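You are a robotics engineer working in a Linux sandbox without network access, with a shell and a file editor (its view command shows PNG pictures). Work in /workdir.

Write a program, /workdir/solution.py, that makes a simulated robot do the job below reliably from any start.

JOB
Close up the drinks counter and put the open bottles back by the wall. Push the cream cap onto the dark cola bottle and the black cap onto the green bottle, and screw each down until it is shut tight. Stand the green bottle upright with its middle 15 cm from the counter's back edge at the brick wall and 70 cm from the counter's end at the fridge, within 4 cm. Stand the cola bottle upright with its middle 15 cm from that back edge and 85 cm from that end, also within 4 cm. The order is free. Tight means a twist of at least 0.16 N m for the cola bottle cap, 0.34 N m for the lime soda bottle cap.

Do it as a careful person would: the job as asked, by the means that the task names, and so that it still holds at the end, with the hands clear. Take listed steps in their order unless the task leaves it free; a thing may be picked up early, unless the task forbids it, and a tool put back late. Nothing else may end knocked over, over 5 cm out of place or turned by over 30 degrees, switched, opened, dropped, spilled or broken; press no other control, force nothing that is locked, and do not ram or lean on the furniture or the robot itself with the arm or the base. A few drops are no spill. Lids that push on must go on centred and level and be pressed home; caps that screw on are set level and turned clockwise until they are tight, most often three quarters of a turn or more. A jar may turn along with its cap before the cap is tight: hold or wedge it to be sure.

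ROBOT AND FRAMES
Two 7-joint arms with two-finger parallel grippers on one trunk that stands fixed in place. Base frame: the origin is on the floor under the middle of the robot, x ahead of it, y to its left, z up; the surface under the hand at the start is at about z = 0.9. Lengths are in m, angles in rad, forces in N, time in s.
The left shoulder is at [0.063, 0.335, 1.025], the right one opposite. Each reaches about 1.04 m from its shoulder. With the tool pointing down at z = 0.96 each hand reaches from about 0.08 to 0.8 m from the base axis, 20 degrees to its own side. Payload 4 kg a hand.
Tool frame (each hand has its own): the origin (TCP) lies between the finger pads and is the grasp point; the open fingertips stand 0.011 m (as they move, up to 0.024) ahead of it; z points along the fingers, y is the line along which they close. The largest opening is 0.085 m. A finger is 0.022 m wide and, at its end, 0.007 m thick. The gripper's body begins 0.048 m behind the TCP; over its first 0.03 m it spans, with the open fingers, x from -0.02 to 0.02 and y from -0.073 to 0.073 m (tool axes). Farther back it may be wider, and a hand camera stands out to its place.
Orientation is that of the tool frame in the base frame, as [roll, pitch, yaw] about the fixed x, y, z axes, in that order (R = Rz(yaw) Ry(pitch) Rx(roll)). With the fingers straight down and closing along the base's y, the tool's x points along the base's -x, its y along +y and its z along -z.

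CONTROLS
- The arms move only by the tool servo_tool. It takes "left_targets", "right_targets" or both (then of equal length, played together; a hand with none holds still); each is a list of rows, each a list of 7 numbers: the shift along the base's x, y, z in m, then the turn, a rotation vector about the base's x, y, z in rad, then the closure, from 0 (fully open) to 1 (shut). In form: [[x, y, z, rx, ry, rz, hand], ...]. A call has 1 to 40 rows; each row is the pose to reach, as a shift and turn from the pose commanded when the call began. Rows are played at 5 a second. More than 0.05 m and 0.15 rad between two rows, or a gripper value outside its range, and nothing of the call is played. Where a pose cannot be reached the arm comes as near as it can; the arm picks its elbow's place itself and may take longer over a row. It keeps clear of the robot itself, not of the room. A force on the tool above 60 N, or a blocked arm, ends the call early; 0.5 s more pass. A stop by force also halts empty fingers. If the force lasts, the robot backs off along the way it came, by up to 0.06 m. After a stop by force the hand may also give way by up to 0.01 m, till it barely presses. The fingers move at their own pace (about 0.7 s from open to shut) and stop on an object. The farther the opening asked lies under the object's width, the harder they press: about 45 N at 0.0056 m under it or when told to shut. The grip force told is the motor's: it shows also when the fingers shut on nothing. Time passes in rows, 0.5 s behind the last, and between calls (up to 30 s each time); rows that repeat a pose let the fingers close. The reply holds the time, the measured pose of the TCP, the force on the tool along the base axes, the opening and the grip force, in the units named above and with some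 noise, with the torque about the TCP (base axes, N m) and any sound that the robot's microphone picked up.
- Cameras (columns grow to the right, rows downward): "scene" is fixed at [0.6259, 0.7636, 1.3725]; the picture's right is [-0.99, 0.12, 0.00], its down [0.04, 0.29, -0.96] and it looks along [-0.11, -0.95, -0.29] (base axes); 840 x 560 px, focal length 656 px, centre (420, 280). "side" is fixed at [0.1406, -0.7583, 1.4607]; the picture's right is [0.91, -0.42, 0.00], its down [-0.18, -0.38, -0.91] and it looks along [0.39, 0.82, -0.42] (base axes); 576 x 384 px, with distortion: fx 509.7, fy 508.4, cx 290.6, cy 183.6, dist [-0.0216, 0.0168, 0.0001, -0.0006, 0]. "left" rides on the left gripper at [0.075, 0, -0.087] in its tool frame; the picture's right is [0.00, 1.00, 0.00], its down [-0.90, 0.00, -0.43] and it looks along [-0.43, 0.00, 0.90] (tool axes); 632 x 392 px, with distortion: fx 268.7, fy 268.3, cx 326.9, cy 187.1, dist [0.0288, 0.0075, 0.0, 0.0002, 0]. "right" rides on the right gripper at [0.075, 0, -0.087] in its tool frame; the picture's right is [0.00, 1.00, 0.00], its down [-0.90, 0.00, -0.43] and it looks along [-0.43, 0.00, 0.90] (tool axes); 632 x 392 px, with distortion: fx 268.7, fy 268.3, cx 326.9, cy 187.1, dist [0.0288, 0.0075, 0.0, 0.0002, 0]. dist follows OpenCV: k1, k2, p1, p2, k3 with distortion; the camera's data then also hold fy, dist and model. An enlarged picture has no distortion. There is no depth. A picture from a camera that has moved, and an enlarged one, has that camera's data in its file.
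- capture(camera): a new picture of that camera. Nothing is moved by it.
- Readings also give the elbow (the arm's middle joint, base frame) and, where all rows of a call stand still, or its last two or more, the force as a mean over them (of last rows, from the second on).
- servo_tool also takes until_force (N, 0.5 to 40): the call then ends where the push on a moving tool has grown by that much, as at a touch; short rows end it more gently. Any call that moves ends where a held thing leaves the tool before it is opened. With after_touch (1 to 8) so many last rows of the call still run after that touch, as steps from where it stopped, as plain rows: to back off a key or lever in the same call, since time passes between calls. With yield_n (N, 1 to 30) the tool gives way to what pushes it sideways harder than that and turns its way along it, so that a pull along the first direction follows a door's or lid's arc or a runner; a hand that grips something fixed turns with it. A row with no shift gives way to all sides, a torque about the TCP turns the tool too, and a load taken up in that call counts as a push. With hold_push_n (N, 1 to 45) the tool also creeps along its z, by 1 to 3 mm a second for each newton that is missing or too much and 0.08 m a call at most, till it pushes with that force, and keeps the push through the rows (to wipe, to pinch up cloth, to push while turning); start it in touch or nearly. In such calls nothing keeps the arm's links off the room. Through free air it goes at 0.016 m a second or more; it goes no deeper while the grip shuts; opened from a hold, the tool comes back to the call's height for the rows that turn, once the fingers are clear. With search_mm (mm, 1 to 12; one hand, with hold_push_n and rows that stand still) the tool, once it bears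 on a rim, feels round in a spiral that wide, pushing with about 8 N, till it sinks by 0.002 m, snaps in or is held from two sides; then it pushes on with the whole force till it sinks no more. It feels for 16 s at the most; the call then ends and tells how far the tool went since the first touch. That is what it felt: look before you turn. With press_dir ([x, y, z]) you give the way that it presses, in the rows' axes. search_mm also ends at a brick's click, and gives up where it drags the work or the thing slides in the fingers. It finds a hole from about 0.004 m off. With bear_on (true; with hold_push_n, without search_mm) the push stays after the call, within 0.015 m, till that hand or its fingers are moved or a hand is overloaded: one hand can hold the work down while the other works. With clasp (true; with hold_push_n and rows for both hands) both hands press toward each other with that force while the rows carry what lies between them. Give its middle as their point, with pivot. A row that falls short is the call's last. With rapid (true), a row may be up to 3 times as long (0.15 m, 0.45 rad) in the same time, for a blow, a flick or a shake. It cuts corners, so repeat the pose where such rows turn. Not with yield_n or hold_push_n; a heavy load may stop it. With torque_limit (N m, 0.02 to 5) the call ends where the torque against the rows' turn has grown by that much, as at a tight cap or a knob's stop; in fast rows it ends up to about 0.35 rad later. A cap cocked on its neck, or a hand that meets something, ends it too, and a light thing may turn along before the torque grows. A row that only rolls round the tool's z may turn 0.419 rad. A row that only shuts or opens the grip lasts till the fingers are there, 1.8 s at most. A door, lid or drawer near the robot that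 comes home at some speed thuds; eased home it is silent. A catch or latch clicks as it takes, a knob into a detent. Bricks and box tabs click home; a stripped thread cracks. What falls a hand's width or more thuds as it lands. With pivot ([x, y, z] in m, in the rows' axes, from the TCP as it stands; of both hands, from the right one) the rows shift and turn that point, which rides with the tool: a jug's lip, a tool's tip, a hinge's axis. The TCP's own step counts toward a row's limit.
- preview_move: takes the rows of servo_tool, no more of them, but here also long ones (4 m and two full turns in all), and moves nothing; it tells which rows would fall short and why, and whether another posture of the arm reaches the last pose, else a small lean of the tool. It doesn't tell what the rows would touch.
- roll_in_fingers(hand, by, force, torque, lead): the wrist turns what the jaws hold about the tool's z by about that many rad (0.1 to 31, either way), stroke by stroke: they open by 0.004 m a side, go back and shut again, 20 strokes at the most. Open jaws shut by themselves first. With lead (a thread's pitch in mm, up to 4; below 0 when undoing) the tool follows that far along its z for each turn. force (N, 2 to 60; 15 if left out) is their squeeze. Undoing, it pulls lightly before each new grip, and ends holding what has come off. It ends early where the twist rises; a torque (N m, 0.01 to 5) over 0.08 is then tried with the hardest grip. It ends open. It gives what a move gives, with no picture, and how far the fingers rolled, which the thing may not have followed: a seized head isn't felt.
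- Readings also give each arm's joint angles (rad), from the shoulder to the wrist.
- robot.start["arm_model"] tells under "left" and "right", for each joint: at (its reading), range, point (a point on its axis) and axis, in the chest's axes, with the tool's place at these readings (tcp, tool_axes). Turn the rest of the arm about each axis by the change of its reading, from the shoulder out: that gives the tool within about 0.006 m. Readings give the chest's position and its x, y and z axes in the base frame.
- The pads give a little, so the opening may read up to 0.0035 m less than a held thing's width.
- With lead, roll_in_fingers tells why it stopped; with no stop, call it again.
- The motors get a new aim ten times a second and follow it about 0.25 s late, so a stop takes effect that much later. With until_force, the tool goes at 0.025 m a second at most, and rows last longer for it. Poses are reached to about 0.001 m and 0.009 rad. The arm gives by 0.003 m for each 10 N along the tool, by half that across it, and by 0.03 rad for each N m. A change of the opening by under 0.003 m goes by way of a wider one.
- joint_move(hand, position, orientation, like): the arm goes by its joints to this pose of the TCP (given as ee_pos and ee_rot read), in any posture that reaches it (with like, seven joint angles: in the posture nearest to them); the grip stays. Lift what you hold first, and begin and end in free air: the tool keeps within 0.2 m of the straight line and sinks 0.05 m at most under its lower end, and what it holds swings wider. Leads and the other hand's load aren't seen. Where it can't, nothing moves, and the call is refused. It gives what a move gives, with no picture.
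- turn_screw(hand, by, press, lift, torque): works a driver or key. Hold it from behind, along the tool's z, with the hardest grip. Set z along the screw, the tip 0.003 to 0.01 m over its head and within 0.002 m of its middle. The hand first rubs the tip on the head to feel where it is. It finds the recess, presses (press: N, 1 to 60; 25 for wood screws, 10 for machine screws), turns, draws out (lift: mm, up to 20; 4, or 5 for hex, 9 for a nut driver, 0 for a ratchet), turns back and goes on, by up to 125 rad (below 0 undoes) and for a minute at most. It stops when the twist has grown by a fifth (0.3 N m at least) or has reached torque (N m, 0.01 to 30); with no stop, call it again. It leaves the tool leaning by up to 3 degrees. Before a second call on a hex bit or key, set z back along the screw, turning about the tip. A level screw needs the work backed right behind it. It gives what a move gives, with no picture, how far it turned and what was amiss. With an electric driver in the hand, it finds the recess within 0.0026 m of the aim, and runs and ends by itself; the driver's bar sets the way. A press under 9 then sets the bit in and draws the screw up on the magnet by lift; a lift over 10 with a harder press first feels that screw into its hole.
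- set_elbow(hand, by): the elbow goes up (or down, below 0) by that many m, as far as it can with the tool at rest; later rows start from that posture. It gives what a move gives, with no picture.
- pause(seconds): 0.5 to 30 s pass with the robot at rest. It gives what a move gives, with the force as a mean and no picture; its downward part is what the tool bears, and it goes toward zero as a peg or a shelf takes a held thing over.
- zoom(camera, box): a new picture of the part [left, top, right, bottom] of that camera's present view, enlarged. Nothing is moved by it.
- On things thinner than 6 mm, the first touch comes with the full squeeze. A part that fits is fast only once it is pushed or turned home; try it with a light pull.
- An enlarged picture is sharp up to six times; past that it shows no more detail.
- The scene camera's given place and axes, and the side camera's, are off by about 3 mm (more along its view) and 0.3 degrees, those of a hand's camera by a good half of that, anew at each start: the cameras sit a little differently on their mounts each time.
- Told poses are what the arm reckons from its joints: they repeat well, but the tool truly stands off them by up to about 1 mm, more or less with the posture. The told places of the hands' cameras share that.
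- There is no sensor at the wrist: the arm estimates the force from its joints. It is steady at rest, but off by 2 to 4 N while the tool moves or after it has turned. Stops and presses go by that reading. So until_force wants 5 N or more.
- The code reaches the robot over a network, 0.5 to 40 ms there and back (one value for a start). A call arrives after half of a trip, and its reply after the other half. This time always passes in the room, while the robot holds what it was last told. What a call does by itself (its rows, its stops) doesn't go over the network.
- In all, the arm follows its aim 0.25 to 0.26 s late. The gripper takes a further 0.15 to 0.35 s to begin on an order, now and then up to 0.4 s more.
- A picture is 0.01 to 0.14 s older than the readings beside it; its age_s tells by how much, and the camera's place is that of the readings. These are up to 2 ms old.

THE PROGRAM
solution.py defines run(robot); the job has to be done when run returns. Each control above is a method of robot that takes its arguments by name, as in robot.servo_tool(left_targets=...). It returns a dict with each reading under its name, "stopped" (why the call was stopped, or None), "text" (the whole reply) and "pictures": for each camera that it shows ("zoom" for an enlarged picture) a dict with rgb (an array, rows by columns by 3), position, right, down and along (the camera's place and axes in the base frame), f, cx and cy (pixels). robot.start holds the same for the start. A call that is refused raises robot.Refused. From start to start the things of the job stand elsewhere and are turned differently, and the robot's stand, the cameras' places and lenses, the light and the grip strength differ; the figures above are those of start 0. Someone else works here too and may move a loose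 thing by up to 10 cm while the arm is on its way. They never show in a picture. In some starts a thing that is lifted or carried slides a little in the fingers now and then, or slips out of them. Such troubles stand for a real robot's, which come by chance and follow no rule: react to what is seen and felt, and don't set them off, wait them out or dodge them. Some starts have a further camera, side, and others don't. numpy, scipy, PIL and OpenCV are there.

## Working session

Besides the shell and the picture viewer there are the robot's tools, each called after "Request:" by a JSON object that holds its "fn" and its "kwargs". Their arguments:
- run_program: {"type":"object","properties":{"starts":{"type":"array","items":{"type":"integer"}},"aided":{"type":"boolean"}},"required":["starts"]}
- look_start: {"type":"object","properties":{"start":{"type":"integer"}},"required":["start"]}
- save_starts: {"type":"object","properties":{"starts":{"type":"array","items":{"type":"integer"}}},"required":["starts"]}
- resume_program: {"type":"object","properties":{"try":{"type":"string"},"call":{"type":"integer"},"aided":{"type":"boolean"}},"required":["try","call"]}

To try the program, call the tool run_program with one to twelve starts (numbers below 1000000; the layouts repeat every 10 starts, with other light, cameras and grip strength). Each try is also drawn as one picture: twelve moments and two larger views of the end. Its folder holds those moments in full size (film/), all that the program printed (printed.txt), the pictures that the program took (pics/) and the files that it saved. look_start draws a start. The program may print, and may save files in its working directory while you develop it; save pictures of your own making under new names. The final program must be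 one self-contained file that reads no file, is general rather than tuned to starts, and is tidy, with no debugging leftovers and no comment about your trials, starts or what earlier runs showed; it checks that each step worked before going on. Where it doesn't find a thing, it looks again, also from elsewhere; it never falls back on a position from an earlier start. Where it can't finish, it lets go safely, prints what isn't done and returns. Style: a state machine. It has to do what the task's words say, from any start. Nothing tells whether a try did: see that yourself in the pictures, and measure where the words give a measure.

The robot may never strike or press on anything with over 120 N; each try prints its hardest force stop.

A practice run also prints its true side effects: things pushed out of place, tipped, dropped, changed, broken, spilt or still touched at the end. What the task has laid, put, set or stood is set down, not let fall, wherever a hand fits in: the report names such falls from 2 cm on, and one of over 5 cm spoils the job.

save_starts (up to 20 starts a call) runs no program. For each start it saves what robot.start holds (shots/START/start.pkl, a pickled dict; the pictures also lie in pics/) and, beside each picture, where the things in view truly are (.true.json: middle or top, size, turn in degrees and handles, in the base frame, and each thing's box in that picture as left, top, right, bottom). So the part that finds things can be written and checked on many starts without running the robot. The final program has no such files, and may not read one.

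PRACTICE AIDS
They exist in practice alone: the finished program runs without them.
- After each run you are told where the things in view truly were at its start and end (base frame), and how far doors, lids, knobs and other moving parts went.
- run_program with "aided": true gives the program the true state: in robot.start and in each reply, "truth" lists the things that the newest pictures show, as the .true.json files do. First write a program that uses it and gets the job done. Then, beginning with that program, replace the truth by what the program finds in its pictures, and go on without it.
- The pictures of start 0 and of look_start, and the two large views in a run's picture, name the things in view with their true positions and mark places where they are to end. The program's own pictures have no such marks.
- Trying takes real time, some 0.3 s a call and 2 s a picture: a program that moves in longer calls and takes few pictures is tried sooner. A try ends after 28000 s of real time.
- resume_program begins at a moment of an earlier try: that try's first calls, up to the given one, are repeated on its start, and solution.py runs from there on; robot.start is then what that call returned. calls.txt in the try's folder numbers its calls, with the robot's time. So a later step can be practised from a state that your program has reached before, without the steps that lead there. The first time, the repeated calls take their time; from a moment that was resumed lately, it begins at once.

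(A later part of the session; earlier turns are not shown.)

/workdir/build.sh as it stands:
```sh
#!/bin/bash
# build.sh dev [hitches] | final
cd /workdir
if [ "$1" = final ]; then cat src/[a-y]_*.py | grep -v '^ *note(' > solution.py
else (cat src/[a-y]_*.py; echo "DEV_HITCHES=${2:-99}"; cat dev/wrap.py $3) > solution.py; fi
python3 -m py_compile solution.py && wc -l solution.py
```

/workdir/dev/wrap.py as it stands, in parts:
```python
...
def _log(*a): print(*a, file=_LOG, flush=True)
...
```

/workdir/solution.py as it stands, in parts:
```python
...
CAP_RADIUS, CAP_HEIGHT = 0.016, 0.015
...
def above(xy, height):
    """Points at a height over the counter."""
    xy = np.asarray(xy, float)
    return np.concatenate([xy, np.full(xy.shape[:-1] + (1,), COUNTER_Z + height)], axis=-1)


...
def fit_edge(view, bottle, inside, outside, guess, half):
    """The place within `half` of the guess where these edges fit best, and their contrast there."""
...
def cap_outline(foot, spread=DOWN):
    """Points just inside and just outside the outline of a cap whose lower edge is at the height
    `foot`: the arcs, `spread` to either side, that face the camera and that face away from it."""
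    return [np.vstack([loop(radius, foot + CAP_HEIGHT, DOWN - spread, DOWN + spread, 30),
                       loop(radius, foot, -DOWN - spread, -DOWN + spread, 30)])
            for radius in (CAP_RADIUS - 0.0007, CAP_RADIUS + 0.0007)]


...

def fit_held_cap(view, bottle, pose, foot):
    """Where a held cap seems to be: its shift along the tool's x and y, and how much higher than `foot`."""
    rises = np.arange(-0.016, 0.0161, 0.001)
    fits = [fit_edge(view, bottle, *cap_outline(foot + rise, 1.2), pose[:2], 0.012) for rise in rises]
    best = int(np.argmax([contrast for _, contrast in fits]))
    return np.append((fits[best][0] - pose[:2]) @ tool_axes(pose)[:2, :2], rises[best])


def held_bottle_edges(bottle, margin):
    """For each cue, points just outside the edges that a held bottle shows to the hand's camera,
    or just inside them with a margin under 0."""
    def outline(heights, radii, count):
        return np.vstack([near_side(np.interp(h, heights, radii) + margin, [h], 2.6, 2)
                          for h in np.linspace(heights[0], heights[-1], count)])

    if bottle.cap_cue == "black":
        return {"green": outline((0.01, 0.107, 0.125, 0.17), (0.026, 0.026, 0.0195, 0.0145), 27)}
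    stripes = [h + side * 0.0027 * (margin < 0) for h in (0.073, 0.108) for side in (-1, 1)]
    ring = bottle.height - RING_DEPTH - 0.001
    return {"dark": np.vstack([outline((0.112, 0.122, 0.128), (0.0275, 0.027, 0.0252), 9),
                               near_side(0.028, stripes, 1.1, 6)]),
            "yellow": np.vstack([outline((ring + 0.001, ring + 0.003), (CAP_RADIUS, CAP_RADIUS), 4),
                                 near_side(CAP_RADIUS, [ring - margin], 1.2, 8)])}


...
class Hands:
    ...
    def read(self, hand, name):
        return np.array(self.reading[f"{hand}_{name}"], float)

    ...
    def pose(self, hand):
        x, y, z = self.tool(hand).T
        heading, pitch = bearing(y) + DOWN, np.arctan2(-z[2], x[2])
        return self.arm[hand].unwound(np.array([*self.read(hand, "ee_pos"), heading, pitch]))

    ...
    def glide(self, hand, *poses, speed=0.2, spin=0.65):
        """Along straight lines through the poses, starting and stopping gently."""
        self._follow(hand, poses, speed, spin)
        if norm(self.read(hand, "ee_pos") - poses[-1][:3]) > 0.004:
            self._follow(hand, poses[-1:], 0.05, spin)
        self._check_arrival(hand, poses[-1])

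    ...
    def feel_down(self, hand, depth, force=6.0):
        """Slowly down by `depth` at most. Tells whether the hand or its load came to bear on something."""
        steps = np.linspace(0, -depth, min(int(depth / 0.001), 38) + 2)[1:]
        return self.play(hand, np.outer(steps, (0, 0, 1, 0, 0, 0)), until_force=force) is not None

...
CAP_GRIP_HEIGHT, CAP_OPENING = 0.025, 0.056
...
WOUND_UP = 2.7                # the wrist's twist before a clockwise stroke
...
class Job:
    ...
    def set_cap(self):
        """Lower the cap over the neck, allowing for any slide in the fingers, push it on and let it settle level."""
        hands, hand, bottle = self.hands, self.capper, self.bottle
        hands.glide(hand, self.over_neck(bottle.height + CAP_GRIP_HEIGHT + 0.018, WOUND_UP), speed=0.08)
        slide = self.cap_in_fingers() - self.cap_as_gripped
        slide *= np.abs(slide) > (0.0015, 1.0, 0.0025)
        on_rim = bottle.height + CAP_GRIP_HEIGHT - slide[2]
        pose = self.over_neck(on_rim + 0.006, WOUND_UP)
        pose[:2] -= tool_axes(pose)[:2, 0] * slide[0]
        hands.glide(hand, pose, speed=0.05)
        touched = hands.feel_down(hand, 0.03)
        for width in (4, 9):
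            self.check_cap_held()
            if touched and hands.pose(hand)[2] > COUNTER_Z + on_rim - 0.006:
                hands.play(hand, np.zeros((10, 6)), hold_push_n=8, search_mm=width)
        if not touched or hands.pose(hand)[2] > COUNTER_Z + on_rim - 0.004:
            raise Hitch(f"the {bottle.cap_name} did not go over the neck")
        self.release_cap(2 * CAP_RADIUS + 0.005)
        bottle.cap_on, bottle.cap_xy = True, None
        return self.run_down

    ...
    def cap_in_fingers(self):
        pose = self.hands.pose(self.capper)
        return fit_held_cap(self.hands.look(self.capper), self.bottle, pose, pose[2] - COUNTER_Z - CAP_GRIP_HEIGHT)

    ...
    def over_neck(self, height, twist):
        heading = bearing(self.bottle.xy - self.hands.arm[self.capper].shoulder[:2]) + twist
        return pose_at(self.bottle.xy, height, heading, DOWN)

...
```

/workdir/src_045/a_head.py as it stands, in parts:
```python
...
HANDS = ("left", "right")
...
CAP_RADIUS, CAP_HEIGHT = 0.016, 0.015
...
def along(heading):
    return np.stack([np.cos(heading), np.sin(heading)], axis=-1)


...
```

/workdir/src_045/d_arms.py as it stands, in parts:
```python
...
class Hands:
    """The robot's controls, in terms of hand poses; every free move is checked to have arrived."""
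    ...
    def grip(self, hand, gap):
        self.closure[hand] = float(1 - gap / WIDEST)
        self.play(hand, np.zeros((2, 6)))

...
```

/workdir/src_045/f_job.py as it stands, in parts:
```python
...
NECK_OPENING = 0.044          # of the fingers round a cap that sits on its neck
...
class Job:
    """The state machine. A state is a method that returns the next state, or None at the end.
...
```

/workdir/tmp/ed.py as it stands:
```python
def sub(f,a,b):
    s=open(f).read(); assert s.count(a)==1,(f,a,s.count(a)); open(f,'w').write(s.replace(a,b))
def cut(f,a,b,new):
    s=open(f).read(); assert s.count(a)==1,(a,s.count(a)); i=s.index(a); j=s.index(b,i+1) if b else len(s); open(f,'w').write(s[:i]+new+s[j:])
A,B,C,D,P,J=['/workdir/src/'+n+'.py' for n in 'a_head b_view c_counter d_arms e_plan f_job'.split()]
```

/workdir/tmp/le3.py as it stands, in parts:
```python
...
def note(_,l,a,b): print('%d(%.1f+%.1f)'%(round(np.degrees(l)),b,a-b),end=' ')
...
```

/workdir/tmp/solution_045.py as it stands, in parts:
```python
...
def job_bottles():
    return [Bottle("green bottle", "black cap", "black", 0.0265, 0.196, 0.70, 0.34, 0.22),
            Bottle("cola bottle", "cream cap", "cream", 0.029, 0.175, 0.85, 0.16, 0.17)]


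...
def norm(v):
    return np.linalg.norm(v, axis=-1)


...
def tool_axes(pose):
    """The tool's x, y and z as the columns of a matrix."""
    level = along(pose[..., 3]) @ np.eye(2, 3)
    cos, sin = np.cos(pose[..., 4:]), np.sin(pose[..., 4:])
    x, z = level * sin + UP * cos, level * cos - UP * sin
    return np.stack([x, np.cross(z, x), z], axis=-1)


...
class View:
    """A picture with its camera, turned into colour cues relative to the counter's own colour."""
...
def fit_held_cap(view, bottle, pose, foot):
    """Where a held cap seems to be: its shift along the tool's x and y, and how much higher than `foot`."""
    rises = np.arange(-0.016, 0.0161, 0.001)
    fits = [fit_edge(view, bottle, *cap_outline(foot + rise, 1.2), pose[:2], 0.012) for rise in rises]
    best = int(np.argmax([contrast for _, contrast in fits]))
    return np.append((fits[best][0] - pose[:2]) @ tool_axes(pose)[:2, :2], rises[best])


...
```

```bash
cd /workdir && python3 tmp/slips.py runs/046_*; awk '{printf "%s:%s:%s ", $1,$2,substr($4,1,3)}' runs/046_start108208/calls.txt | cut -c500-3000; head -c 600 runs/046_start108208/calls.txt >/dev/null; grep -v -E 's (servo_tool|joint_move|capture|pause|set_elbow)$' runs/046_start108208/calls.txt | cut -c1-140
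```

```text
046_start108208 [88/88]: g@91s(0.48,-0.09) h71 lean0.00; g@146s(0.48,-0.09) h70 lean0.00; c@245s(0.34,0.34) h71 lean0.00; c@360s(0.90,-0.02) h71 lean0.00; g@465s(0.40,0.02) h70 lean0.00; g@653s(0.90,-0.17) h70 lean0.00
046_start20480 [90/90]: g@92s(0.48,-0.07) h72 lean0.00; g@197s(0.90,-0.11) h70 lean0.00; c@284s(0.56,0.19) h88 lean0.00; c@382s(0.57,0.19) h84 lean0.00; c@481s(0.57,0.19) h69 lean0.00; c@595s(0.90,0.04) h71 lean0.00
046_start219309 [75/75]: c@96s(0.48,-0.01) h89 lean0.00; g@191s(0.36,0.06) h71 lean0.00; g@296s(0.90,-0.07) h82 lean0.00; c@389s(0.47,-0.01) h70 lean0.00; c@490s(0.90,0.08) h76 lean0.00
046_start31571 [60/60]: g@99s(0.34,0.07) h70 lean0.00; g@203s(0.90,-0.10) h72 lean0.00; c@292s(0.48,0.09) h71 lean0.00; c@397s(0.90,0.03) h69 lean0.00
046_start330412 [60/60]: g@92s(0.52,-0.21) h71 lean0.00; g@204s(0.89,-0.16) h71 lean0.00; c@302s(0.51,-0.04) h70 lean0.00; c@401s(0.89,-0.01) h71 lean0.00
046_start42662 [60/60]: g@94s(0.52,-0.22) h70 lean0.00; g@216s(0.90,-0.18) h70 lean0.00; c@313s(0.49,-0.06) h71 lean0.00; c@425s(0.91,-0.03) h71 lean0.00
046_start441525 [60/60]: g@92s(0.40,-0.00) h71 lean0.00; g@195s(0.89,-0.12) h71 lean0.00; c@286s(0.53,0.14) h71 lean0.00; c@389s(0.89,0.03) h70 lean0.00
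046_start53753 [60/60]: c@96s(0.47,0.09) h70 lean0.00; c@197s(0.94,0.03) h69 lean0.00; g@286s(0.37,0.04) h72 lean0.00; g@393s(0.94,-0.10) h70 lean0.00
046_start64844 [60/60]: c@94s(0.42,0.04) h75 lean0.00; c@194s(0.90,-0.01) h69 lean0.00; g@284s(0.41,-0.00) h73 lean0.00; g@388s(0.90,-0.15) h71 lean0.00
046_start75935 [76/76]: g@91s(0.40,-0.01) h72 lean0.00; g@190s(0.89,-0.12) h84 lean0.40; g@195s(0.87,-0.10) h85 lean0.00; g@286s(0.89,-0.13) h69 lean0.00; c@387s(0.51,0.09) h71 lean0.00; c@487s(0.89,0.03) h69 lean0.00
046_start86026 [59/59]: g@182s(0.90,-0.03) h71 lean0.00; c@276s(0.49,0.01) h70 lean0.00; c@377s(0.90,0.12) h70 lean0.00
046_start97117 [75/75]: g@92s(0.55,-0.18) h71 lean0.00; g@190s(0.89,-0.12) h87 lean0.00; c@288s(0.57,-0.01) h70 lean0.00; c@380s(0.55,0.16) h78 lean0.00; c@482s(0.90,0.03) h74 lean0.00
:ser 44:97.4:ser 45:99.3:ser 46:100.4:ser 47:100.4:cap 48:105.8:ser 49:107.0:ser 50:107.0:cap 51:112.5:ser 52:114.0:ser 53:114.0:cap 54:115.7:ser 55:115.7:cap 56:117.0:ser 57:117.0:cap 58:118.4:ser 59:119.9:ser 60:119.9:cap 61:122.8:ser 62:129.2:ser 63:130.4:ser 64:130.4:cap 65:132.1:ser 66:136.3:ser 67:137.4:ser 68:138.7:ser 69:140.0:ser 70:141.5:ser 71:142.8:ser 72:144.3:ser 73:145.7:ser 74:145.7:cap 75:147.6:ser 76:154.0:joi 77:155.3:ser 78:157.0:ser 79:159.1:ser 80:164.0:joi 81:164.9:ser 82:168.8:joi 83:168.8:cap 84:173.9:joi 85:173.9:cap 86:176.6:joi 87:176.6:cap 88:178.3:ser 89:182.3:joi 90:182.3:cap 91:184.5:joi 92:184.5:cap 93:187.2:joi 94:187.2:cap 95:192.3:joi 96:192.3:cap 97:202.4:joi 98:208.9:joi 99:214.5:joi 100:215.8:ser 101:215.8:cap 102:217.7:ser 103:217.7:cap 104:219.5:ser 105:219.5:cap 106:221.1:ser 107:221.1:cap 108:222.8:ser 109:225.0:ser 110:229.4:joi 111:229.4:cap 112:232.0:joi 113:232.0:cap 114:232.0:cap 115:234.0:ser 116:240.5:ser 117:245.0:ser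 118:245.0:cap 119:247.0:ser 120:248.1:ser 121:249.9:ser 122:251.4:ser 123:253.3:ser 124:254.4:ser 125:254.4:cap 126:259.9:ser 127:261.0:ser 128:261.0:cap 129:266.6:ser 130:267.9:ser 131:269.4:ser 132:269.4:cap 133:271.0:ser 134:271.0:cap 135:272.3:ser 136:272.3:cap 137:273.8:ser 138:275.3:ser 139:275.3:cap 140:277.7:ser 141:284.1:ser 142:285.4:ser 143:286.9:ser 144:286.9:cap 145:289.0:ser 146:293.2:ser 147:294.5:ser 148:295.6:ser 149:296.7:ser 150:298.0:ser 151:300.5:ser 152:302.4:ser 153:304.9:ser 154:306.4:ser 155:314.9:ser 156:316.6:ser 157:321.1:ser 158:323.0:ser 159:324.0:ser 160:325.3:ser 161:327.3:pau 162:328.8:ser 163:330.8:pau 164:332.5:ser 165:334.5:joi 166:334.5:cap 167:337.3:joi 168:337.3:cap 169:337.3:cap 170:339.1:ser 171:347.6:ser 172:354.5:ser 173:359.6:ser 174:359.6:cap 175:362.6:ser 176:366.6:joi 177:367.9:ser 178:369.7:ser 179:371.8:ser 180:375.2:joi 181:376.7:ser 182:380.7:joi 183:380.7:cap 184:383.3:joi 185:383.3:cap 186:388.4:joi 187:388.4:cap 188:389.4:ser 189:396.0:joi 190:396.0:cap 191:401.1:joi 192:401.1:cap 193:403.8:joi 194:403.8:cap 195:406.1:joi 196:406.1:cap 197:415.9:joi 198:419.1:joi 199:422.7:joi 200:427.4:joi 201:433.7:joi 202:435.0:ser 203:435.0:cap 204:437.0:ser 205:437.0:cap 206:438.8:ser 207:438.8:cap 208:440.4:ser 209:440.4:cap 210:442.1:ser 211:444.1:ser 212:448.5:joi 213:448.5:cap 214:451.1:joi 215:451.1:cap 216:451.1:cap 217:453.1:ser 218:459.2:ser 219:460.1:set 220:464.6:ser 221:464.6:cap 222:466.6:ser 223:467.6:ser 224:469.6:ser 225:471.2:ser 226:47
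```

View /workdir/runs/046_start108208/film.png

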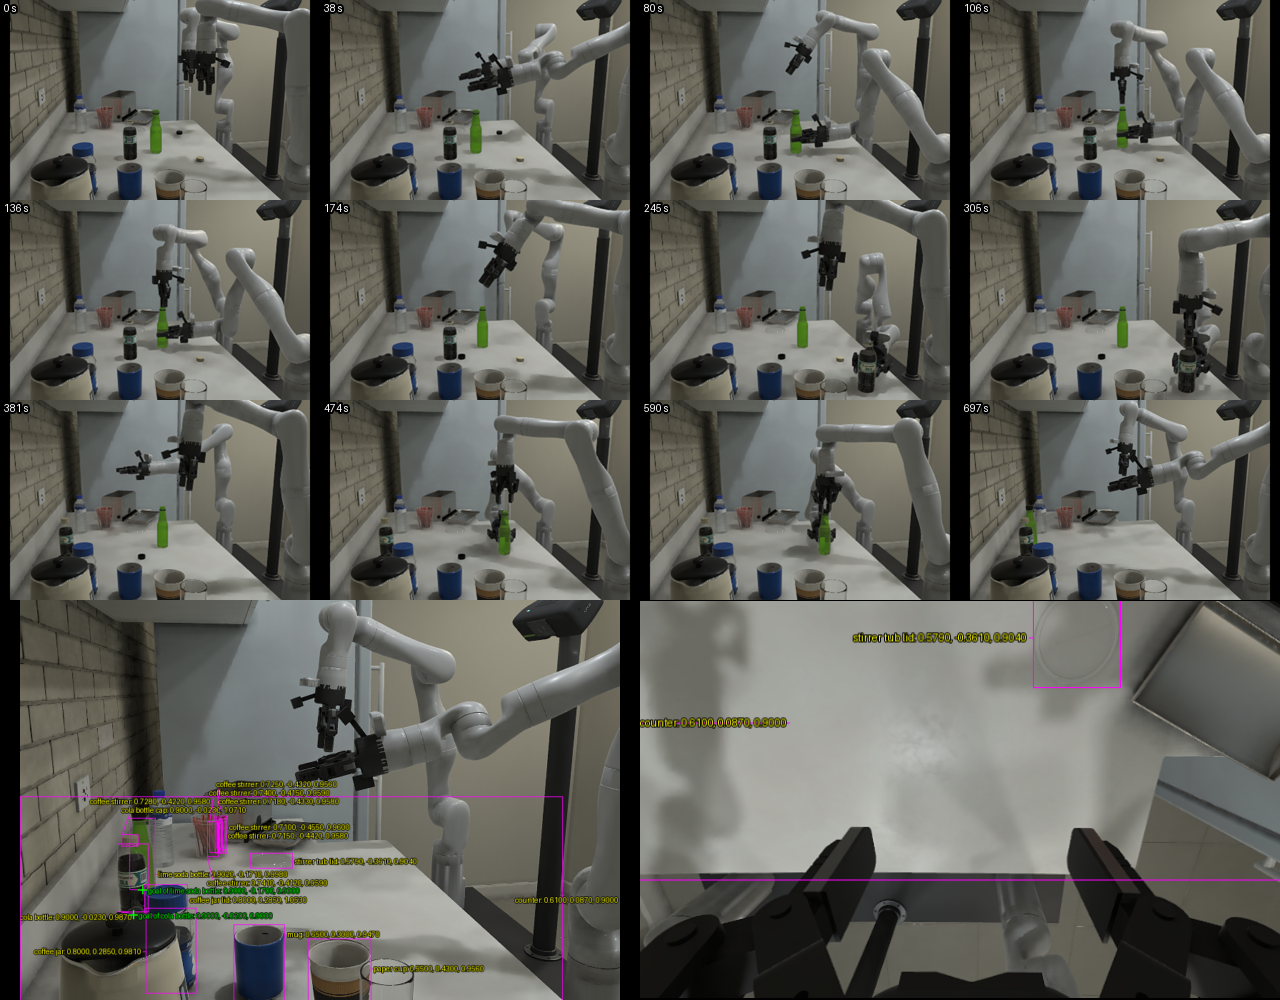

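```bash
cd /workdir && python3 - <<'E'
import glob, os, cv2, numpy as np
d='runs/046_start108208'
calls=[l.split() for l in open(d+'/calls.txt')]
caps=[i+1 for i,c in enumerate(calls) if c[3]=='capture']
js=[j for j in sorted(glob.glob(d+'/pics/*.png')) if not os.path.basename(j).startswith('000')]
m=dict(zip(caps,js)); print(m[60],m[64],[ (k,os.path.basename(v)) for k,v in m.items() if k>225 and k<290])
t=[np.clip(cv2.resize(cv2.imread(m[k])[130:330,207:447],None,fx=3,fy=3,interpolation=cv2.INTER_CUBIC)/255.,0,1)**0.6*255 for k in (60,64)]
cv2.imwrite('tmp/slip108208.png',np.hstack(t).astype(np.uint8))
E
cat > dev/probe.py <<'E'

def _run(robot):
    def show(tag):
        r = robot.capture(camera='right')
        for o in r['truth']:
            if o['name'] in ('lime soda bottle cap', 'lime soda bottle'): print(tag, {k: v for k, v in o.items() if k not in ('box', 'handles')})
        print(tag, r['right_ee_pos'], r['right_ee_rot'], r['right_finger_gap'], r['right_ft_force'])
    show('now')
    robot.zoom(camera='scene', box=[300, 200, 540, 360])
E
./build.sh dev 8 dev/probe.py
```

```text
runs/046_start108208/pics/074_right.png runs/046_start108208/pics/079_right.png [(228, '265_left.png'), (231, '268_left.png'), (234, '271_left.png'), (236, '273_left.png'), (248, '286_left.png'), (251, '289_left.png'), (253, '292_left.png'), (265, '305_left.png'), (267, '307_left.png'), (269, '309_left.png'), (272, '312_left.png'), (276, '316_left.png')]
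1575 solution.py
```

View /workdir/tmp/slip108208.png

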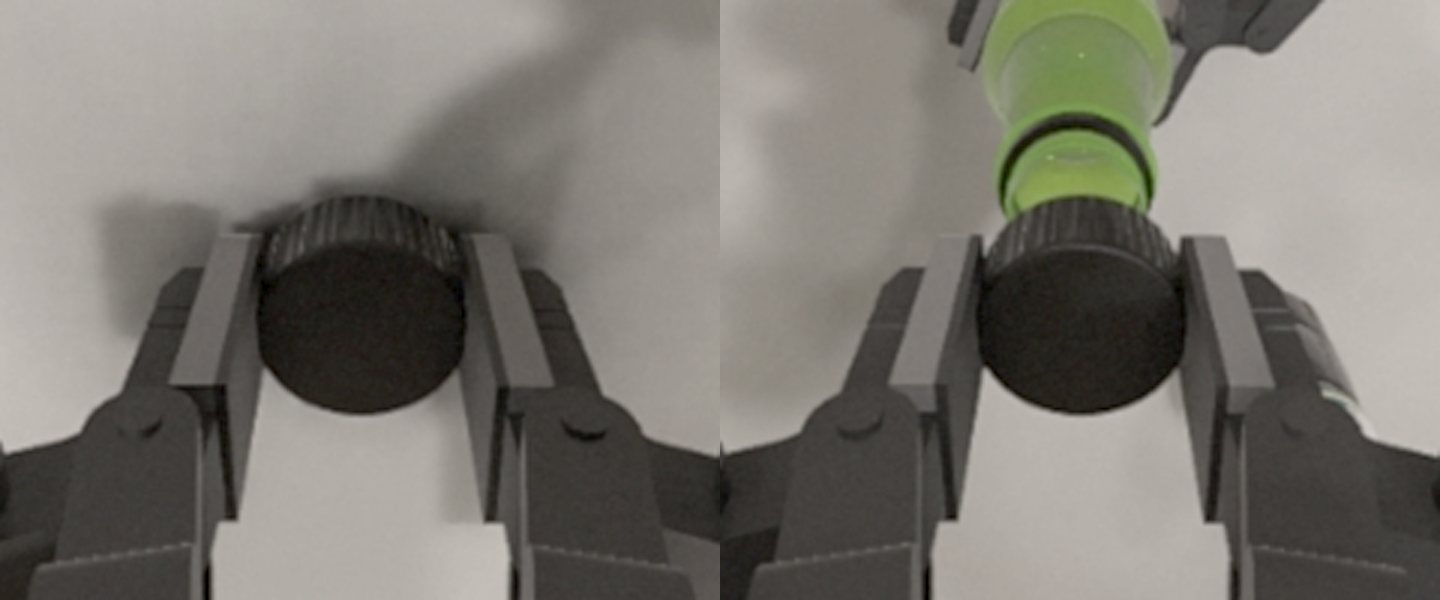

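Request:
{"fn": "resume_program", "kwargs": {"try": "046_start108208", "call": 64, "aided": true}}

```text
start 108208: the program crashed; ended at 130 s after 1 calls; force stops 0; side effects: lime soda bottle is still touched; lime soda bottle/cap is still touched; picture: runs/047_start108208/film.png
truly, at the start (base frame, m): cola bottle middle [0.635, 0.024, 0.987], turned 79.0 degrees; lime soda bottle middle [0.516, -0.025, 0.998], turned 92.0 degrees; counter top [0.61, 0.087, 0.9], turned -90.0 degrees; cola bottle cap middle [0.348, 0.1, 0.907], turned -90.0 degrees; lime soda bottle cap middle [0.348, -0.26, 0.907], turned -90.0 degrees; stirrer tub lid middle [0.579, -0.361, 0.904], turned -90.0 degrees; paper cup middle [0.55, 0.43, 0.956], turned -90.0 degrees; mug middle [0.65, 0.3, 0.947], turned -110.0 degrees
truly, at the end (base frame, m): cola bottle middle [0.635, 0.024, 0.987], turned 79.0 degrees; lime soda bottle middle [0.474, -0.085, 0.998], turned 83.0 degrees; counter top [0.61, 0.087, 0.9], turned -90.0 degrees; lime soda bottle cap middle [0.475, -0.084, 1.122], turned 70.0 degrees; cola bottle cap middle [0.348, 0.1, 0.907], turned -90.0 degrees; stirrer tub lid middle [0.579, -0.361, 0.904], turned -90.0 degrees; coffee stirrer middle [0.728, -0.422, 0.958], turned 84.0 degrees; coffee stirrer middle [0.741, -0.412, 0.959], turned 52.0 degrees; coffee stirrer middle [0.74, -0.415, 0.959], turned 58.0 degrees; coffee stirrer middle [0.718, -0.433, 0.958], turned 105.0 degrees; coffee stirrer middle [0.736, -0.423, 0.956], turned 93.0 degrees; coffee stirrer middle [0.725, -0.432, 0.956], turned 110.0 degrees; coffee stirrer middle [0.742, -0.42, 0.956], turned 45.0 degrees; coffee stirrer middle [0.746, -0.417, 0.957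], turned 58.0 degrees; coffee stirrer middle [0.715, -0.442, 0.958], turned 126.0 degrees; coffee stirrer middle [0.731, -0.432, 0.955], turned 113.0 degrees
truly, parts that move: kettle lid turns from 0 (shut) to 82 (open) degrees: -0 at the start, -0 to -0 on the way, -0 at the end
now {'name': 'lime soda bottle', 'centre': [0.474, -0.085, 0.998], 'size': [0.053, 0.053, 0.196], 'yaw': 83.0, 'tilt': 0, 'foot_top_z': [0.9, 1.096]}
now {'name': 'lime soda bottle cap', 'centre': [0.475, -0.084, 1.122], 'size': [0.032, 0.032, 0.015], 'yaw': 70.0, 'tilt': 0, 'foot_top_z': [1.114, 1.129]}
Traceback (most recent call last):
  File "solution.py", line 1566, in run
    _run(_Proxy(robot))
    ~~~~^^^^^^^^^^^^^^^
  File "solution.py", line 1574, in _run
    show('now')
    ~~~~^^^^^^^
  File "solution.py", line 1573, in show
    print(tag, r['right_ee_pos'], r['right_ee_rot'], r['right_finger_gap'], r['right_ft_force'])
               ~^^^^^^^^^^^^^^^^
KeyError: 'right_ee_pos'
```

```bash
cd /workdir && cat > dev/probe.py <<'E'

def _run(robot):
    H = Hands.__new__(Hands); H.robot = robot; H.reading = robot.start; H.closure = dict.fromkeys(HANDS, 1.0)
    def show(tag):
        r = robot.capture(camera='right')
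        cv2.imwrite(f'probe_{tag}.png', np.asarray(r['pictures']['right']['rgb'])[..., ::-1])
        for o in r['truth']:
            if o['name'] in ('lime soda bottle cap', 'lime soda bottle'): print(tag, o['name'], o['centre'], o['tilt'], o['foot_top_z'])
        r = H.reading
        print(tag, r['right_ee_pos'], r['right_ee_rot'], r['right_finger_gap'], r['right_grasp_force'], r['right_ft_force'], r['right_moment'], str(r['stopped'])[:80])
    show('a66')
    H.grip('right', 2 * CAP_RADIUS + 0.005); show('a67')
    H.grip('right', NECK_OPENING); show('a68')
E
./build.sh dev 8 dev/probe.py
```

```text
1579 solution.py
```

Request:
{"fn": "resume_program", "kwargs": {"try": "046_start108208", "call": 66, "aided": true}}

```text
start 108208: the program ran to its end; ended at 139 s after 5 calls; force stops 0; side effects: lime soda bottle is still touched; lime soda bottle/cap is still touched; picture: runs/048_start108208/film.png
truly, at the start (base frame, m): cola bottle middle [0.635, 0.024, 0.987], turned 79.0 degrees; lime soda bottle middle [0.516, -0.025, 0.998], turned 92.0 degrees; counter top [0.61, 0.087, 0.9], turned -90.0 degrees; cola bottle cap middle [0.348, 0.1, 0.907], turned -90.0 degrees; lime soda bottle cap middle [0.348, -0.26, 0.907], turned -90.0 degrees; stirrer tub lid middle [0.579, -0.361, 0.904], turned -90.0 degrees; paper cup middle [0.55, 0.43, 0.956], turned -90.0 degrees; mug middle [0.65, 0.3, 0.947], turned -110.0 degrees
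truly, at the end (base frame, m): cola bottle middle [0.635, 0.024, 0.987], turned 79.0 degrees; lime soda bottle middle [0.474, -0.085, 0.998], turned 83.0 degrees; counter top [0.61, 0.087, 0.9], turned -90.0 degrees; lime soda bottle cap middle [0.417, -0.073, 1.003], turned 82.0 degrees; cola bottle cap middle [0.348, 0.1, 0.907], turned -90.0 degrees; stirrer tub lid middle [0.579, -0.361, 0.904], turned -90.0 degrees; coffee stirrer middle [0.728, -0.422, 0.958], turned 84.0 degrees; coffee stirrer middle [0.741, -0.412, 0.959], turned 52.0 degrees; coffee stirrer middle [0.74, -0.415, 0.959], turned 58.0 degrees; coffee stirrer middle [0.718, -0.433, 0.958], turned 105.0 degrees; coffee stirrer middle [0.736, -0.423, 0.956], turned 93.0 degrees; coffee stirrer middle [0.725, -0.432, 0.956], turned 110.0 degrees; coffee stirrer middle [0.742, -0.42, 0.956], turned 45.0 degrees; coffee stirrer middle [0.746, -0.417, 0.957], turned 58.0 degrees; coffee stirrer middle [0.715, -0.442, 0.958], turned 126.0 degrees; coffee stirrer middle [0.731, -0.432, 0.955], turned 113.0 degrees
a66 lime soda bottle [0.474, -0.085, 0.998] 0 [0.9, 1.096]
a66 lime soda bottle cap [0.468, -0.085, 1.104] 0 [1.096, 1.111]
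a66 [0.4688, -0.0849, 1.1212] [-3.14, 0.007, -3.044] 0.0316 36.8 [-0.6, 0.2, -0.6] [-0.18, -0.02, 0.1] stopped in row 18 (right hand): the force on the tool changed by as much as was 
a67 lime soda bottle [0.474, -0.085, 0.998] 0 [0.9, 1.096]
a67 lime soda bottle cap [0.417, -0.073, 1.003] 149 [0.985, 1.021]
a67 [0.4687, -0.0849, 1.1212] [-3.14, 0.007, -3.044] 0.0375 0.0 [-1.0, 0.1, -1.0] [-0.15, -0.03, 0.07] None
a68 lime soda bottle [0.474, -0.085, 0.998] 0 [0.9, 1.096]
a68 lime soda bottle cap [0.417, -0.073, 1.003] 149 [0.985, 1.021]
a68 [0.4687, -0.0849, 1.1212] [-3.14, 0.007, -3.044] 0.0443 0.0 [-0.9, 0.2, -1.2] [-0.13, -0.04, 0.08] None
```

```bash
cd /workdir && cat > tmp/hc_data.py <<'E'
import glob, json, cv2, numpy as np, os, sys, pickle
def pose_of(m):
    r,dn,al=map(np.array,(m['right'],m['down'],m['along']))
    x=-0.902*dn-0.431*al; z=-0.431*dn+0.902*al
    x/=np.linalg.norm(x); z/=np.linalg.norm(z)
    tcp=np.array(m['position'])-0.075*x+0.087*z
    return np.array([*tcp,np.arctan2(r[1],r[0])+np.pi/2,np.arctan2(-z[2],x[2])])
pairs=[]
for d in sorted(glob.glob('/workdir/runs/0*')):
    n=int(os.path.basename(d)[:3])
    if n<20: continue
    ps=sorted(glob.glob(d+'/v*.pkl'))
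    if ps:
        for a,b in zip(ps,ps[1:]):
            if a.endswith('fetch_cap.pkl') and b.endswith('set_cap.pkl'):
                ms=[]
                for p in (a,b):
                    m=pickle.load(open(p,'rb')); m['rgb']=cv2.imdecode(m.pop('png'),1); m['pose']=pose_of(m); ms.append(m)
                if abs(ms[0]['pose'][2]-0.925)<0.003: pairs.append((os.path.basename(d),*ms))
    elif n in (41,45,46):
        js=[j for j in sorted(glob.glob(d+'/pics/*.json')) if not os.path.basename(j).startswith('000')]
        for a,b in zip(js,js[1:]):
            m=json.load(open(a)); p=pose_of(m)
            if abs(p[2]-0.925)<0.003 and p[4]>1.5:
                ms=[]
                for j in (a,b):
                    m=json.load(open(j)); m['rgb']=cv2.imread(j[:-4]+'png')[...,::-1].copy(); m['pose']=pose_of(m); m['gap']=0.0315; m['balls']=(); m['truth']={}; ms.append(m)
                if ms[1]['pose'][4]>1.5 and ms[1]['pose'][2]<1.16: pairs.append((os.path.basename(d),*ms))
print(len(pairs)); pickle.dump(pairs,open('/workdir/tmp/hc.pkl','wb'))
E
python3 tmp/hc_data.py; cat > tmp/hc_eval.py <<'E'
import pickle, numpy as np, sys, importlib.util
sp=importlib.util.spec_from_file_location('S','/workdir/tmp/solution_045.py'); S=importlib.util.module_from_spec(sp); sys.modules['S']=S; sp.loader.exec_module(S)
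from multiprocessing import Pool
P=pickle.load(open('/workdir/tmp/hc.pkl','rb'))
def bottle(p): return S.job_bottles()[0 if p[2]['pose'][2]>1.128 else 1]
def truth(m,b):
    t=m['truth'].get('lime soda bottle cap' if b.cap_cue=='black' else 'cola bottle cap')
    if not t: return np.full(4,np.nan)
    c=np.array(t['centre']); p=m['pose']
    return np.array([*((c[:2]-p[:2])@S.tool_axes(p)[:2,:2]),c[2]-(p[2]-.0175),t['tilt']/1000])
def one(i):
    p=P[i]; b=bottle(p); o=[]
    for m in p[1:]:
        o.append(S.fit_held_cap(S.View(m,m['balls'],m['gap']),b,m['pose'],m['pose'][2]-.925))
    return o+[truth(m,b) for m in p[1:]]
if __name__=='__main__':
    R=Pool(4).map(one,range(len(P))); pickle.dump(R,open('/workdir/tmp/hcR.pkl','wb'))
    np.set_printoptions(precision=1,suppress=True,linewidth=200)
    for cue in ('black','cream'):
        I=[i for i in range(len(P)) if bottle(P[i]).cap_cue==cue]
        print(cue,len(I),'gripped rise',np.percentile([1000*R[i][0][2] for i in I],[0,5,25,50,75,95,100]),'later',np.percentile([1000*R[i][1][2] for i in I],[0,5,25,50,75,95,100]))
        for i in I:
            a,b,ta,tb=R[i]; s=b-a; t=tb-ta
            if abs(s[0])>.0015 or abs(s[2])>.0025 or np.abs(t).max()>.0018: print(i,P[i][0],1000*a,1000*b,'est',1000*s,'true',1000*t)
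E
python3 tmp/hc_eval.py
```

```text
158
black 83 gripped rise [-11.  -7.  -5.  -3.  -2.   1.   4.] later [-11.  -8.  -5.  -4.  -2.   1.   7.]
3 031_start22 [-1.9 -0.7  1. ] [-1.7 -0.7  1. ] est [0.3 0.  0. ] true [-0.6 -2.3 -1.3  1. ]
31 040_start22 [-1.1 -0.7  1. ] [-1.  -0.7  1. ] est [0.1 0.  0. ] true [-0.6 -3.  -0.3  1. ]
35 040_start25 [-0.8 -0.5 -1. ] [-1.2 -0.6  2. ] est [-0.3 -0.1  3. ] true [-0.3  0.6  2.8  0. ]
36 040_start27 [ 1.8  2.1 -3. ] [1.7 2.  1. ] est [-0.1 -0.1  4. ] true [0.5 0.3 4.1 0. ]
38 040_start29 [-0.1 -0.1 -2. ] [-0.  -0.1  7. ] est [ 0.1 -0.1  9. ] true [-0.3  0.5  7.9  1. ]
64 042_start42 [-2.8  2.1 -2. ] [-2.7  2.  -2. ] est [ 0.2 -0.1  0. ] true [-0.2 -3.4 -0.2 -1. ]
86 043_start62 [ 0.8  1.2 -3. ] [ 1.   0.7 -3. ] est [ 0.2 -0.5  0. ] true [-2.2 -0.1  0.9  0. ]
133 046_start108208 [6.6 0.  4. ] [ 0.2  0.2 -3. ] est [-6.4  0.2 -7. ] true [nan nan nan nan]
cream 75 gripped rise [-7.  -7.  -5.  -3.  -2.  -0.7  2. ] later [-7. -6. -4. -3. -2.  2.  4.]
9 031_start25 [-5.4  1.8 -7. ] [-4.5  1.9 -4. ] est [0.9 0.1 3. ] true [-0.2  0.5  2.   0. ]
75 042_start47 [-5.1  0.9 -6. ] [-4.7  0.8 -1. ] est [ 0.4 -0.1  5. ] true [ 0.2 -0.   4.8  0. ]
80 042_start53 [-1.4 -1.5 -3. ] [-0.9 -1.4  4. ] est [0.6 0.1 7. ] true [-0.4 -0.2  5.2  0. ]
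83 042_start56 [-4.5 -0.   0. ] [-6.1  0.1 -3. ] est [-1.6  0.2 -3. ] true [-0.1  0.1 -0.8  0. ]
95 043_start68 [-1.8 -0.5 -3. ] [-1.2 -0.8  2. ] est [ 0.6 -0.3  5. ] true [ 0.1 -0.3  3.3  1. ]
102 044_start72 [-0.4 -1.  -2. ] [ 0.1 -1.2  2. ] est [ 0.4 -0.2  4. ] true [0.4 0.4 3.5 0. ]
137 046_start20480 [-0.8  0.  -4. ] [-0.5 -0.1  0. ] est [ 0.4 -0.1  4. ] true [nan nan nan nan]
```

```bash
cd /workdir && python3 - <<'E'
exec(open('/workdir/tmp/ed.py').read())
cut(B,'def fit_held_cap','def held_bottle_edges','''def fit_held_cap(view, bottle, pose, foot):
    """How high over the TCP the top of a held cap seems to be, with its lower edge near the height `foot`.
    One picture tells distance poorly, so this is where the line of sight to the top meets the tool's axis."""
    feet = foot + np.arange(-0.016, 0.0161, 0.001)
    fits = [fit_edge(view, bottle, *cap_outline(height, 1.2), pose[:2], 0.012) for height in feet]
    best = int(np.argmax([contrast for _, contrast in fits]))
    sight = above(fits[best][0], feet[best] + CAP_HEIGHT) - view.position
    return view.position[2] + sight[2] * norm(pose[:2] - view.position[:2]) / norm(sight[:2]) - pose[2]


''')
sub(J,'''        """Lower the cap over the neck, allowing for any slide in the fingers, push it on and let it settle level."""''',
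'''        """Push the cap onto the neck, feeling round if it meets the rim, and let it settle level once it has
        surely sunk over the neck. A cap that has ridden up in the fingers needs the hand that much lower."""''')
cut(J,'        slide = self.cap_in_fingers()','        touched = hands.feel_down(hand, 0.03)','''        ridden_up = max(self.cap_in_fingers() - self.cap_as_gripped, 0.0)
        note("ridden", ridden_up)
        on_rim = bottle.height + CAP_GRIP_HEIGHT - ridden_up
        hands.glide(hand, self.over_neck(bottle.height + CAP_GRIP_HEIGHT + 0.008, WOUND_UP), speed=0.05)
''')
sub(J,'touched = hands.feel_down(hand, 0.03)','touched = hands.feel_down(hand, 0.03 + ridden_up)')
E
./build.sh final; sed -n '/def set_cap/,/def run_down/p' solution.py; grep -n -A9 'def fit_held_cap' solution.py | tail -4; cp solution.py tmp/solution_new.py
cat > tmp/hc_eval2.py <<'E'
import pickle, numpy as np, sys, importlib.util
sp=importlib.util.spec_from_file_location('S','/workdir/tmp/solution_new.py'); S=importlib.util.module_from_spec(sp); sys.modules['S']=S; sp.loader.exec_module(S)
from multiprocessing import Pool
P=pickle.load(open('/workdir/tmp/hc.pkl','rb')); R=pickle.load(open('/workdir/tmp/hcR.pkl','rb'))
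def bottle(p): return S.job_bottles()[0 if p[2]['pose'][2]>1.128 else 1]
def one(i):
    p=P[i]; b=bottle(p)
    return [S.fit_held_cap(S.View(m,m['balls'],m['gap']),b,m['pose'],m['pose'][2]-.925) for m in p[1:]]
if __name__=='__main__':
    N=1000*np.array(Pool(4).map(one,range(len(P)))); s=N[:,1]-N[:,0]; t=1000*np.array([(r[3]-r[2])[2] for r in R])
    np.set_printoptions(precision=1,suppress=True,linewidth=200)
    print('err',np.nanpercentile(s-t,[0,5,25,50,75,95,100]),'est',np.percentile(s,[0,5,25,50,75,90]))
    for i in np.flatnonzero((abs(s)>1.2)|(abs(t)>1.8)): print(i,P[i][0],N[i],round(s[i],1),'true',round(t[i],1))
    print('108208:',s[133])
E
python3 tmp/hc_eval2.py; grep -h '# sunk' runs/04[0-4]*/log.txt | awk '{print int($3*1000+.5)}' | sort -n | uniq -c | tr '\n' ';'; grep -c '# searched' runs/04[0-4]*/log.txt | grep -v ':0'
```

```text
1487 solution.py
    def set_cap(self):
        """Push the cap onto the neck, feeling round if it meets the rim, and let it settle level once it has
        surely sunk over the neck. A cap that has ridden up in the fingers needs the hand that much lower."""
        hands, hand, bottle = self.hands, self.capper, self.bottle
        hands.glide(hand, self.over_neck(bottle.height + CAP_GRIP_HEIGHT + 0.018, WOUND_UP), speed=0.08)
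        ridden_up = max(self.cap_in_fingers() - self.cap_as_gripped, 0.0)
        on_rim = bottle.height + CAP_GRIP_HEIGHT - ridden_up
        hands.glide(hand, self.over_neck(bottle.height + CAP_GRIP_HEIGHT + 0.008, WOUND_UP), speed=0.05)
        touched = hands.feel_down(hand, 0.03 + ridden_up)
        for width in (4, 9):
            self.check_cap_held()
            if touched and hands.pose(hand)[2] > COUNTER_Z + on_rim - 0.006:
                hands.play(hand, np.zeros((10, 6)), hold_push_n=8, search_mm=width)
        if not touched or hands.pose(hand)[2] > COUNTER_Z + on_rim - 0.004:
            raise Hitch(f"the {bottle.cap_name} did not go over the neck")
        self.release_cap(2 * CAP_RADIUS + 0.005)
        bottle.cap_on, bottle.cap_xy = True, None
        return self.run_down

    def run_down(self):
412-    sight = above(fits[best][0], feet[best] + CAP_HEIGHT) - view.position
413-    return view.position[2] + sight[2] * norm(pose[:2] - view.position[:2]) / norm(sight[:2]) - pose[2]
414-
415-
err [-1.1 -0.6 -0.1  0.1  0.4  0.9  1. ] est [-1.  -0.4 -0.2 -0.   0.1  0.9]
9 031_start25 [-10.1  -8.3] 1.8 true 2.0
35 040_start25 [-9.9 -6.6] 3.3 true 2.8
36 040_start27 [-15.4 -11.2] 4.2 true 4.1
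38 040_start29 [-11.8  -2.9] 8.9 true 7.9
46 041_start33 [-12.7 -10.8] 1.9 true nan
68 042_start44 [-13.5 -12. ] 1.6 true 0.9
75 042_start47 [-9.5 -5.2] 4.3 true 4.8
80 042_start53 [-11.1  -4.9] 6.2 true 5.2
95 043_start68 [-10.7  -6.5] 4.1 true 3.3
102 044_start72 [-11.5  -8.1] 3.4 true 3.5
122 045_start433 [-13.5 -12.3] 1.2 true nan
133 046_start108208 [-14.8 -13.2] 1.6 true nan
137 046_start20480 [-12.9  -9.4] 3.5 true nan
156 046_start97117 [-10.2  -8. ] 2.2 true nan
108208: 1.6104156510537972
      6 0;      3 1;      1 7;     19 8;     30 9;      4 10;runs/040_start20/log.txt:1
runs/040_start29/log.txt:1
runs/042_start42/log.txt:1
runs/042_start43/log.txt:1
runs/042_start49/log.txt:1
runs/042_start53/log.txt:1
runs/043_start62/log.txt:1
runs/043_start66/log.txt:1
runs/044_start71/log.txt:1
```

```bash
cd /workdir && cat > dev/miss.py <<'E'

_rng = np.random.default_rng(); _set = Job.set_cap; _missed = set()
def set_cap(self):
    b = self.bottle; xy = b.xy.copy()
    if b.name not in _missed:
        _missed.add(b.name); off = _rng.uniform(.005, .012) * along(_rng.uniform(0, 6.28)); b.xy = xy + off; _log('      # MISS', b.name, 1000 * off)
    try: return _set(self)
    finally: b.xy = xy
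Job.set_cap = set_cap
E
./build.sh dev 8 dev/miss.py
```

```text
1575 solution.py
```

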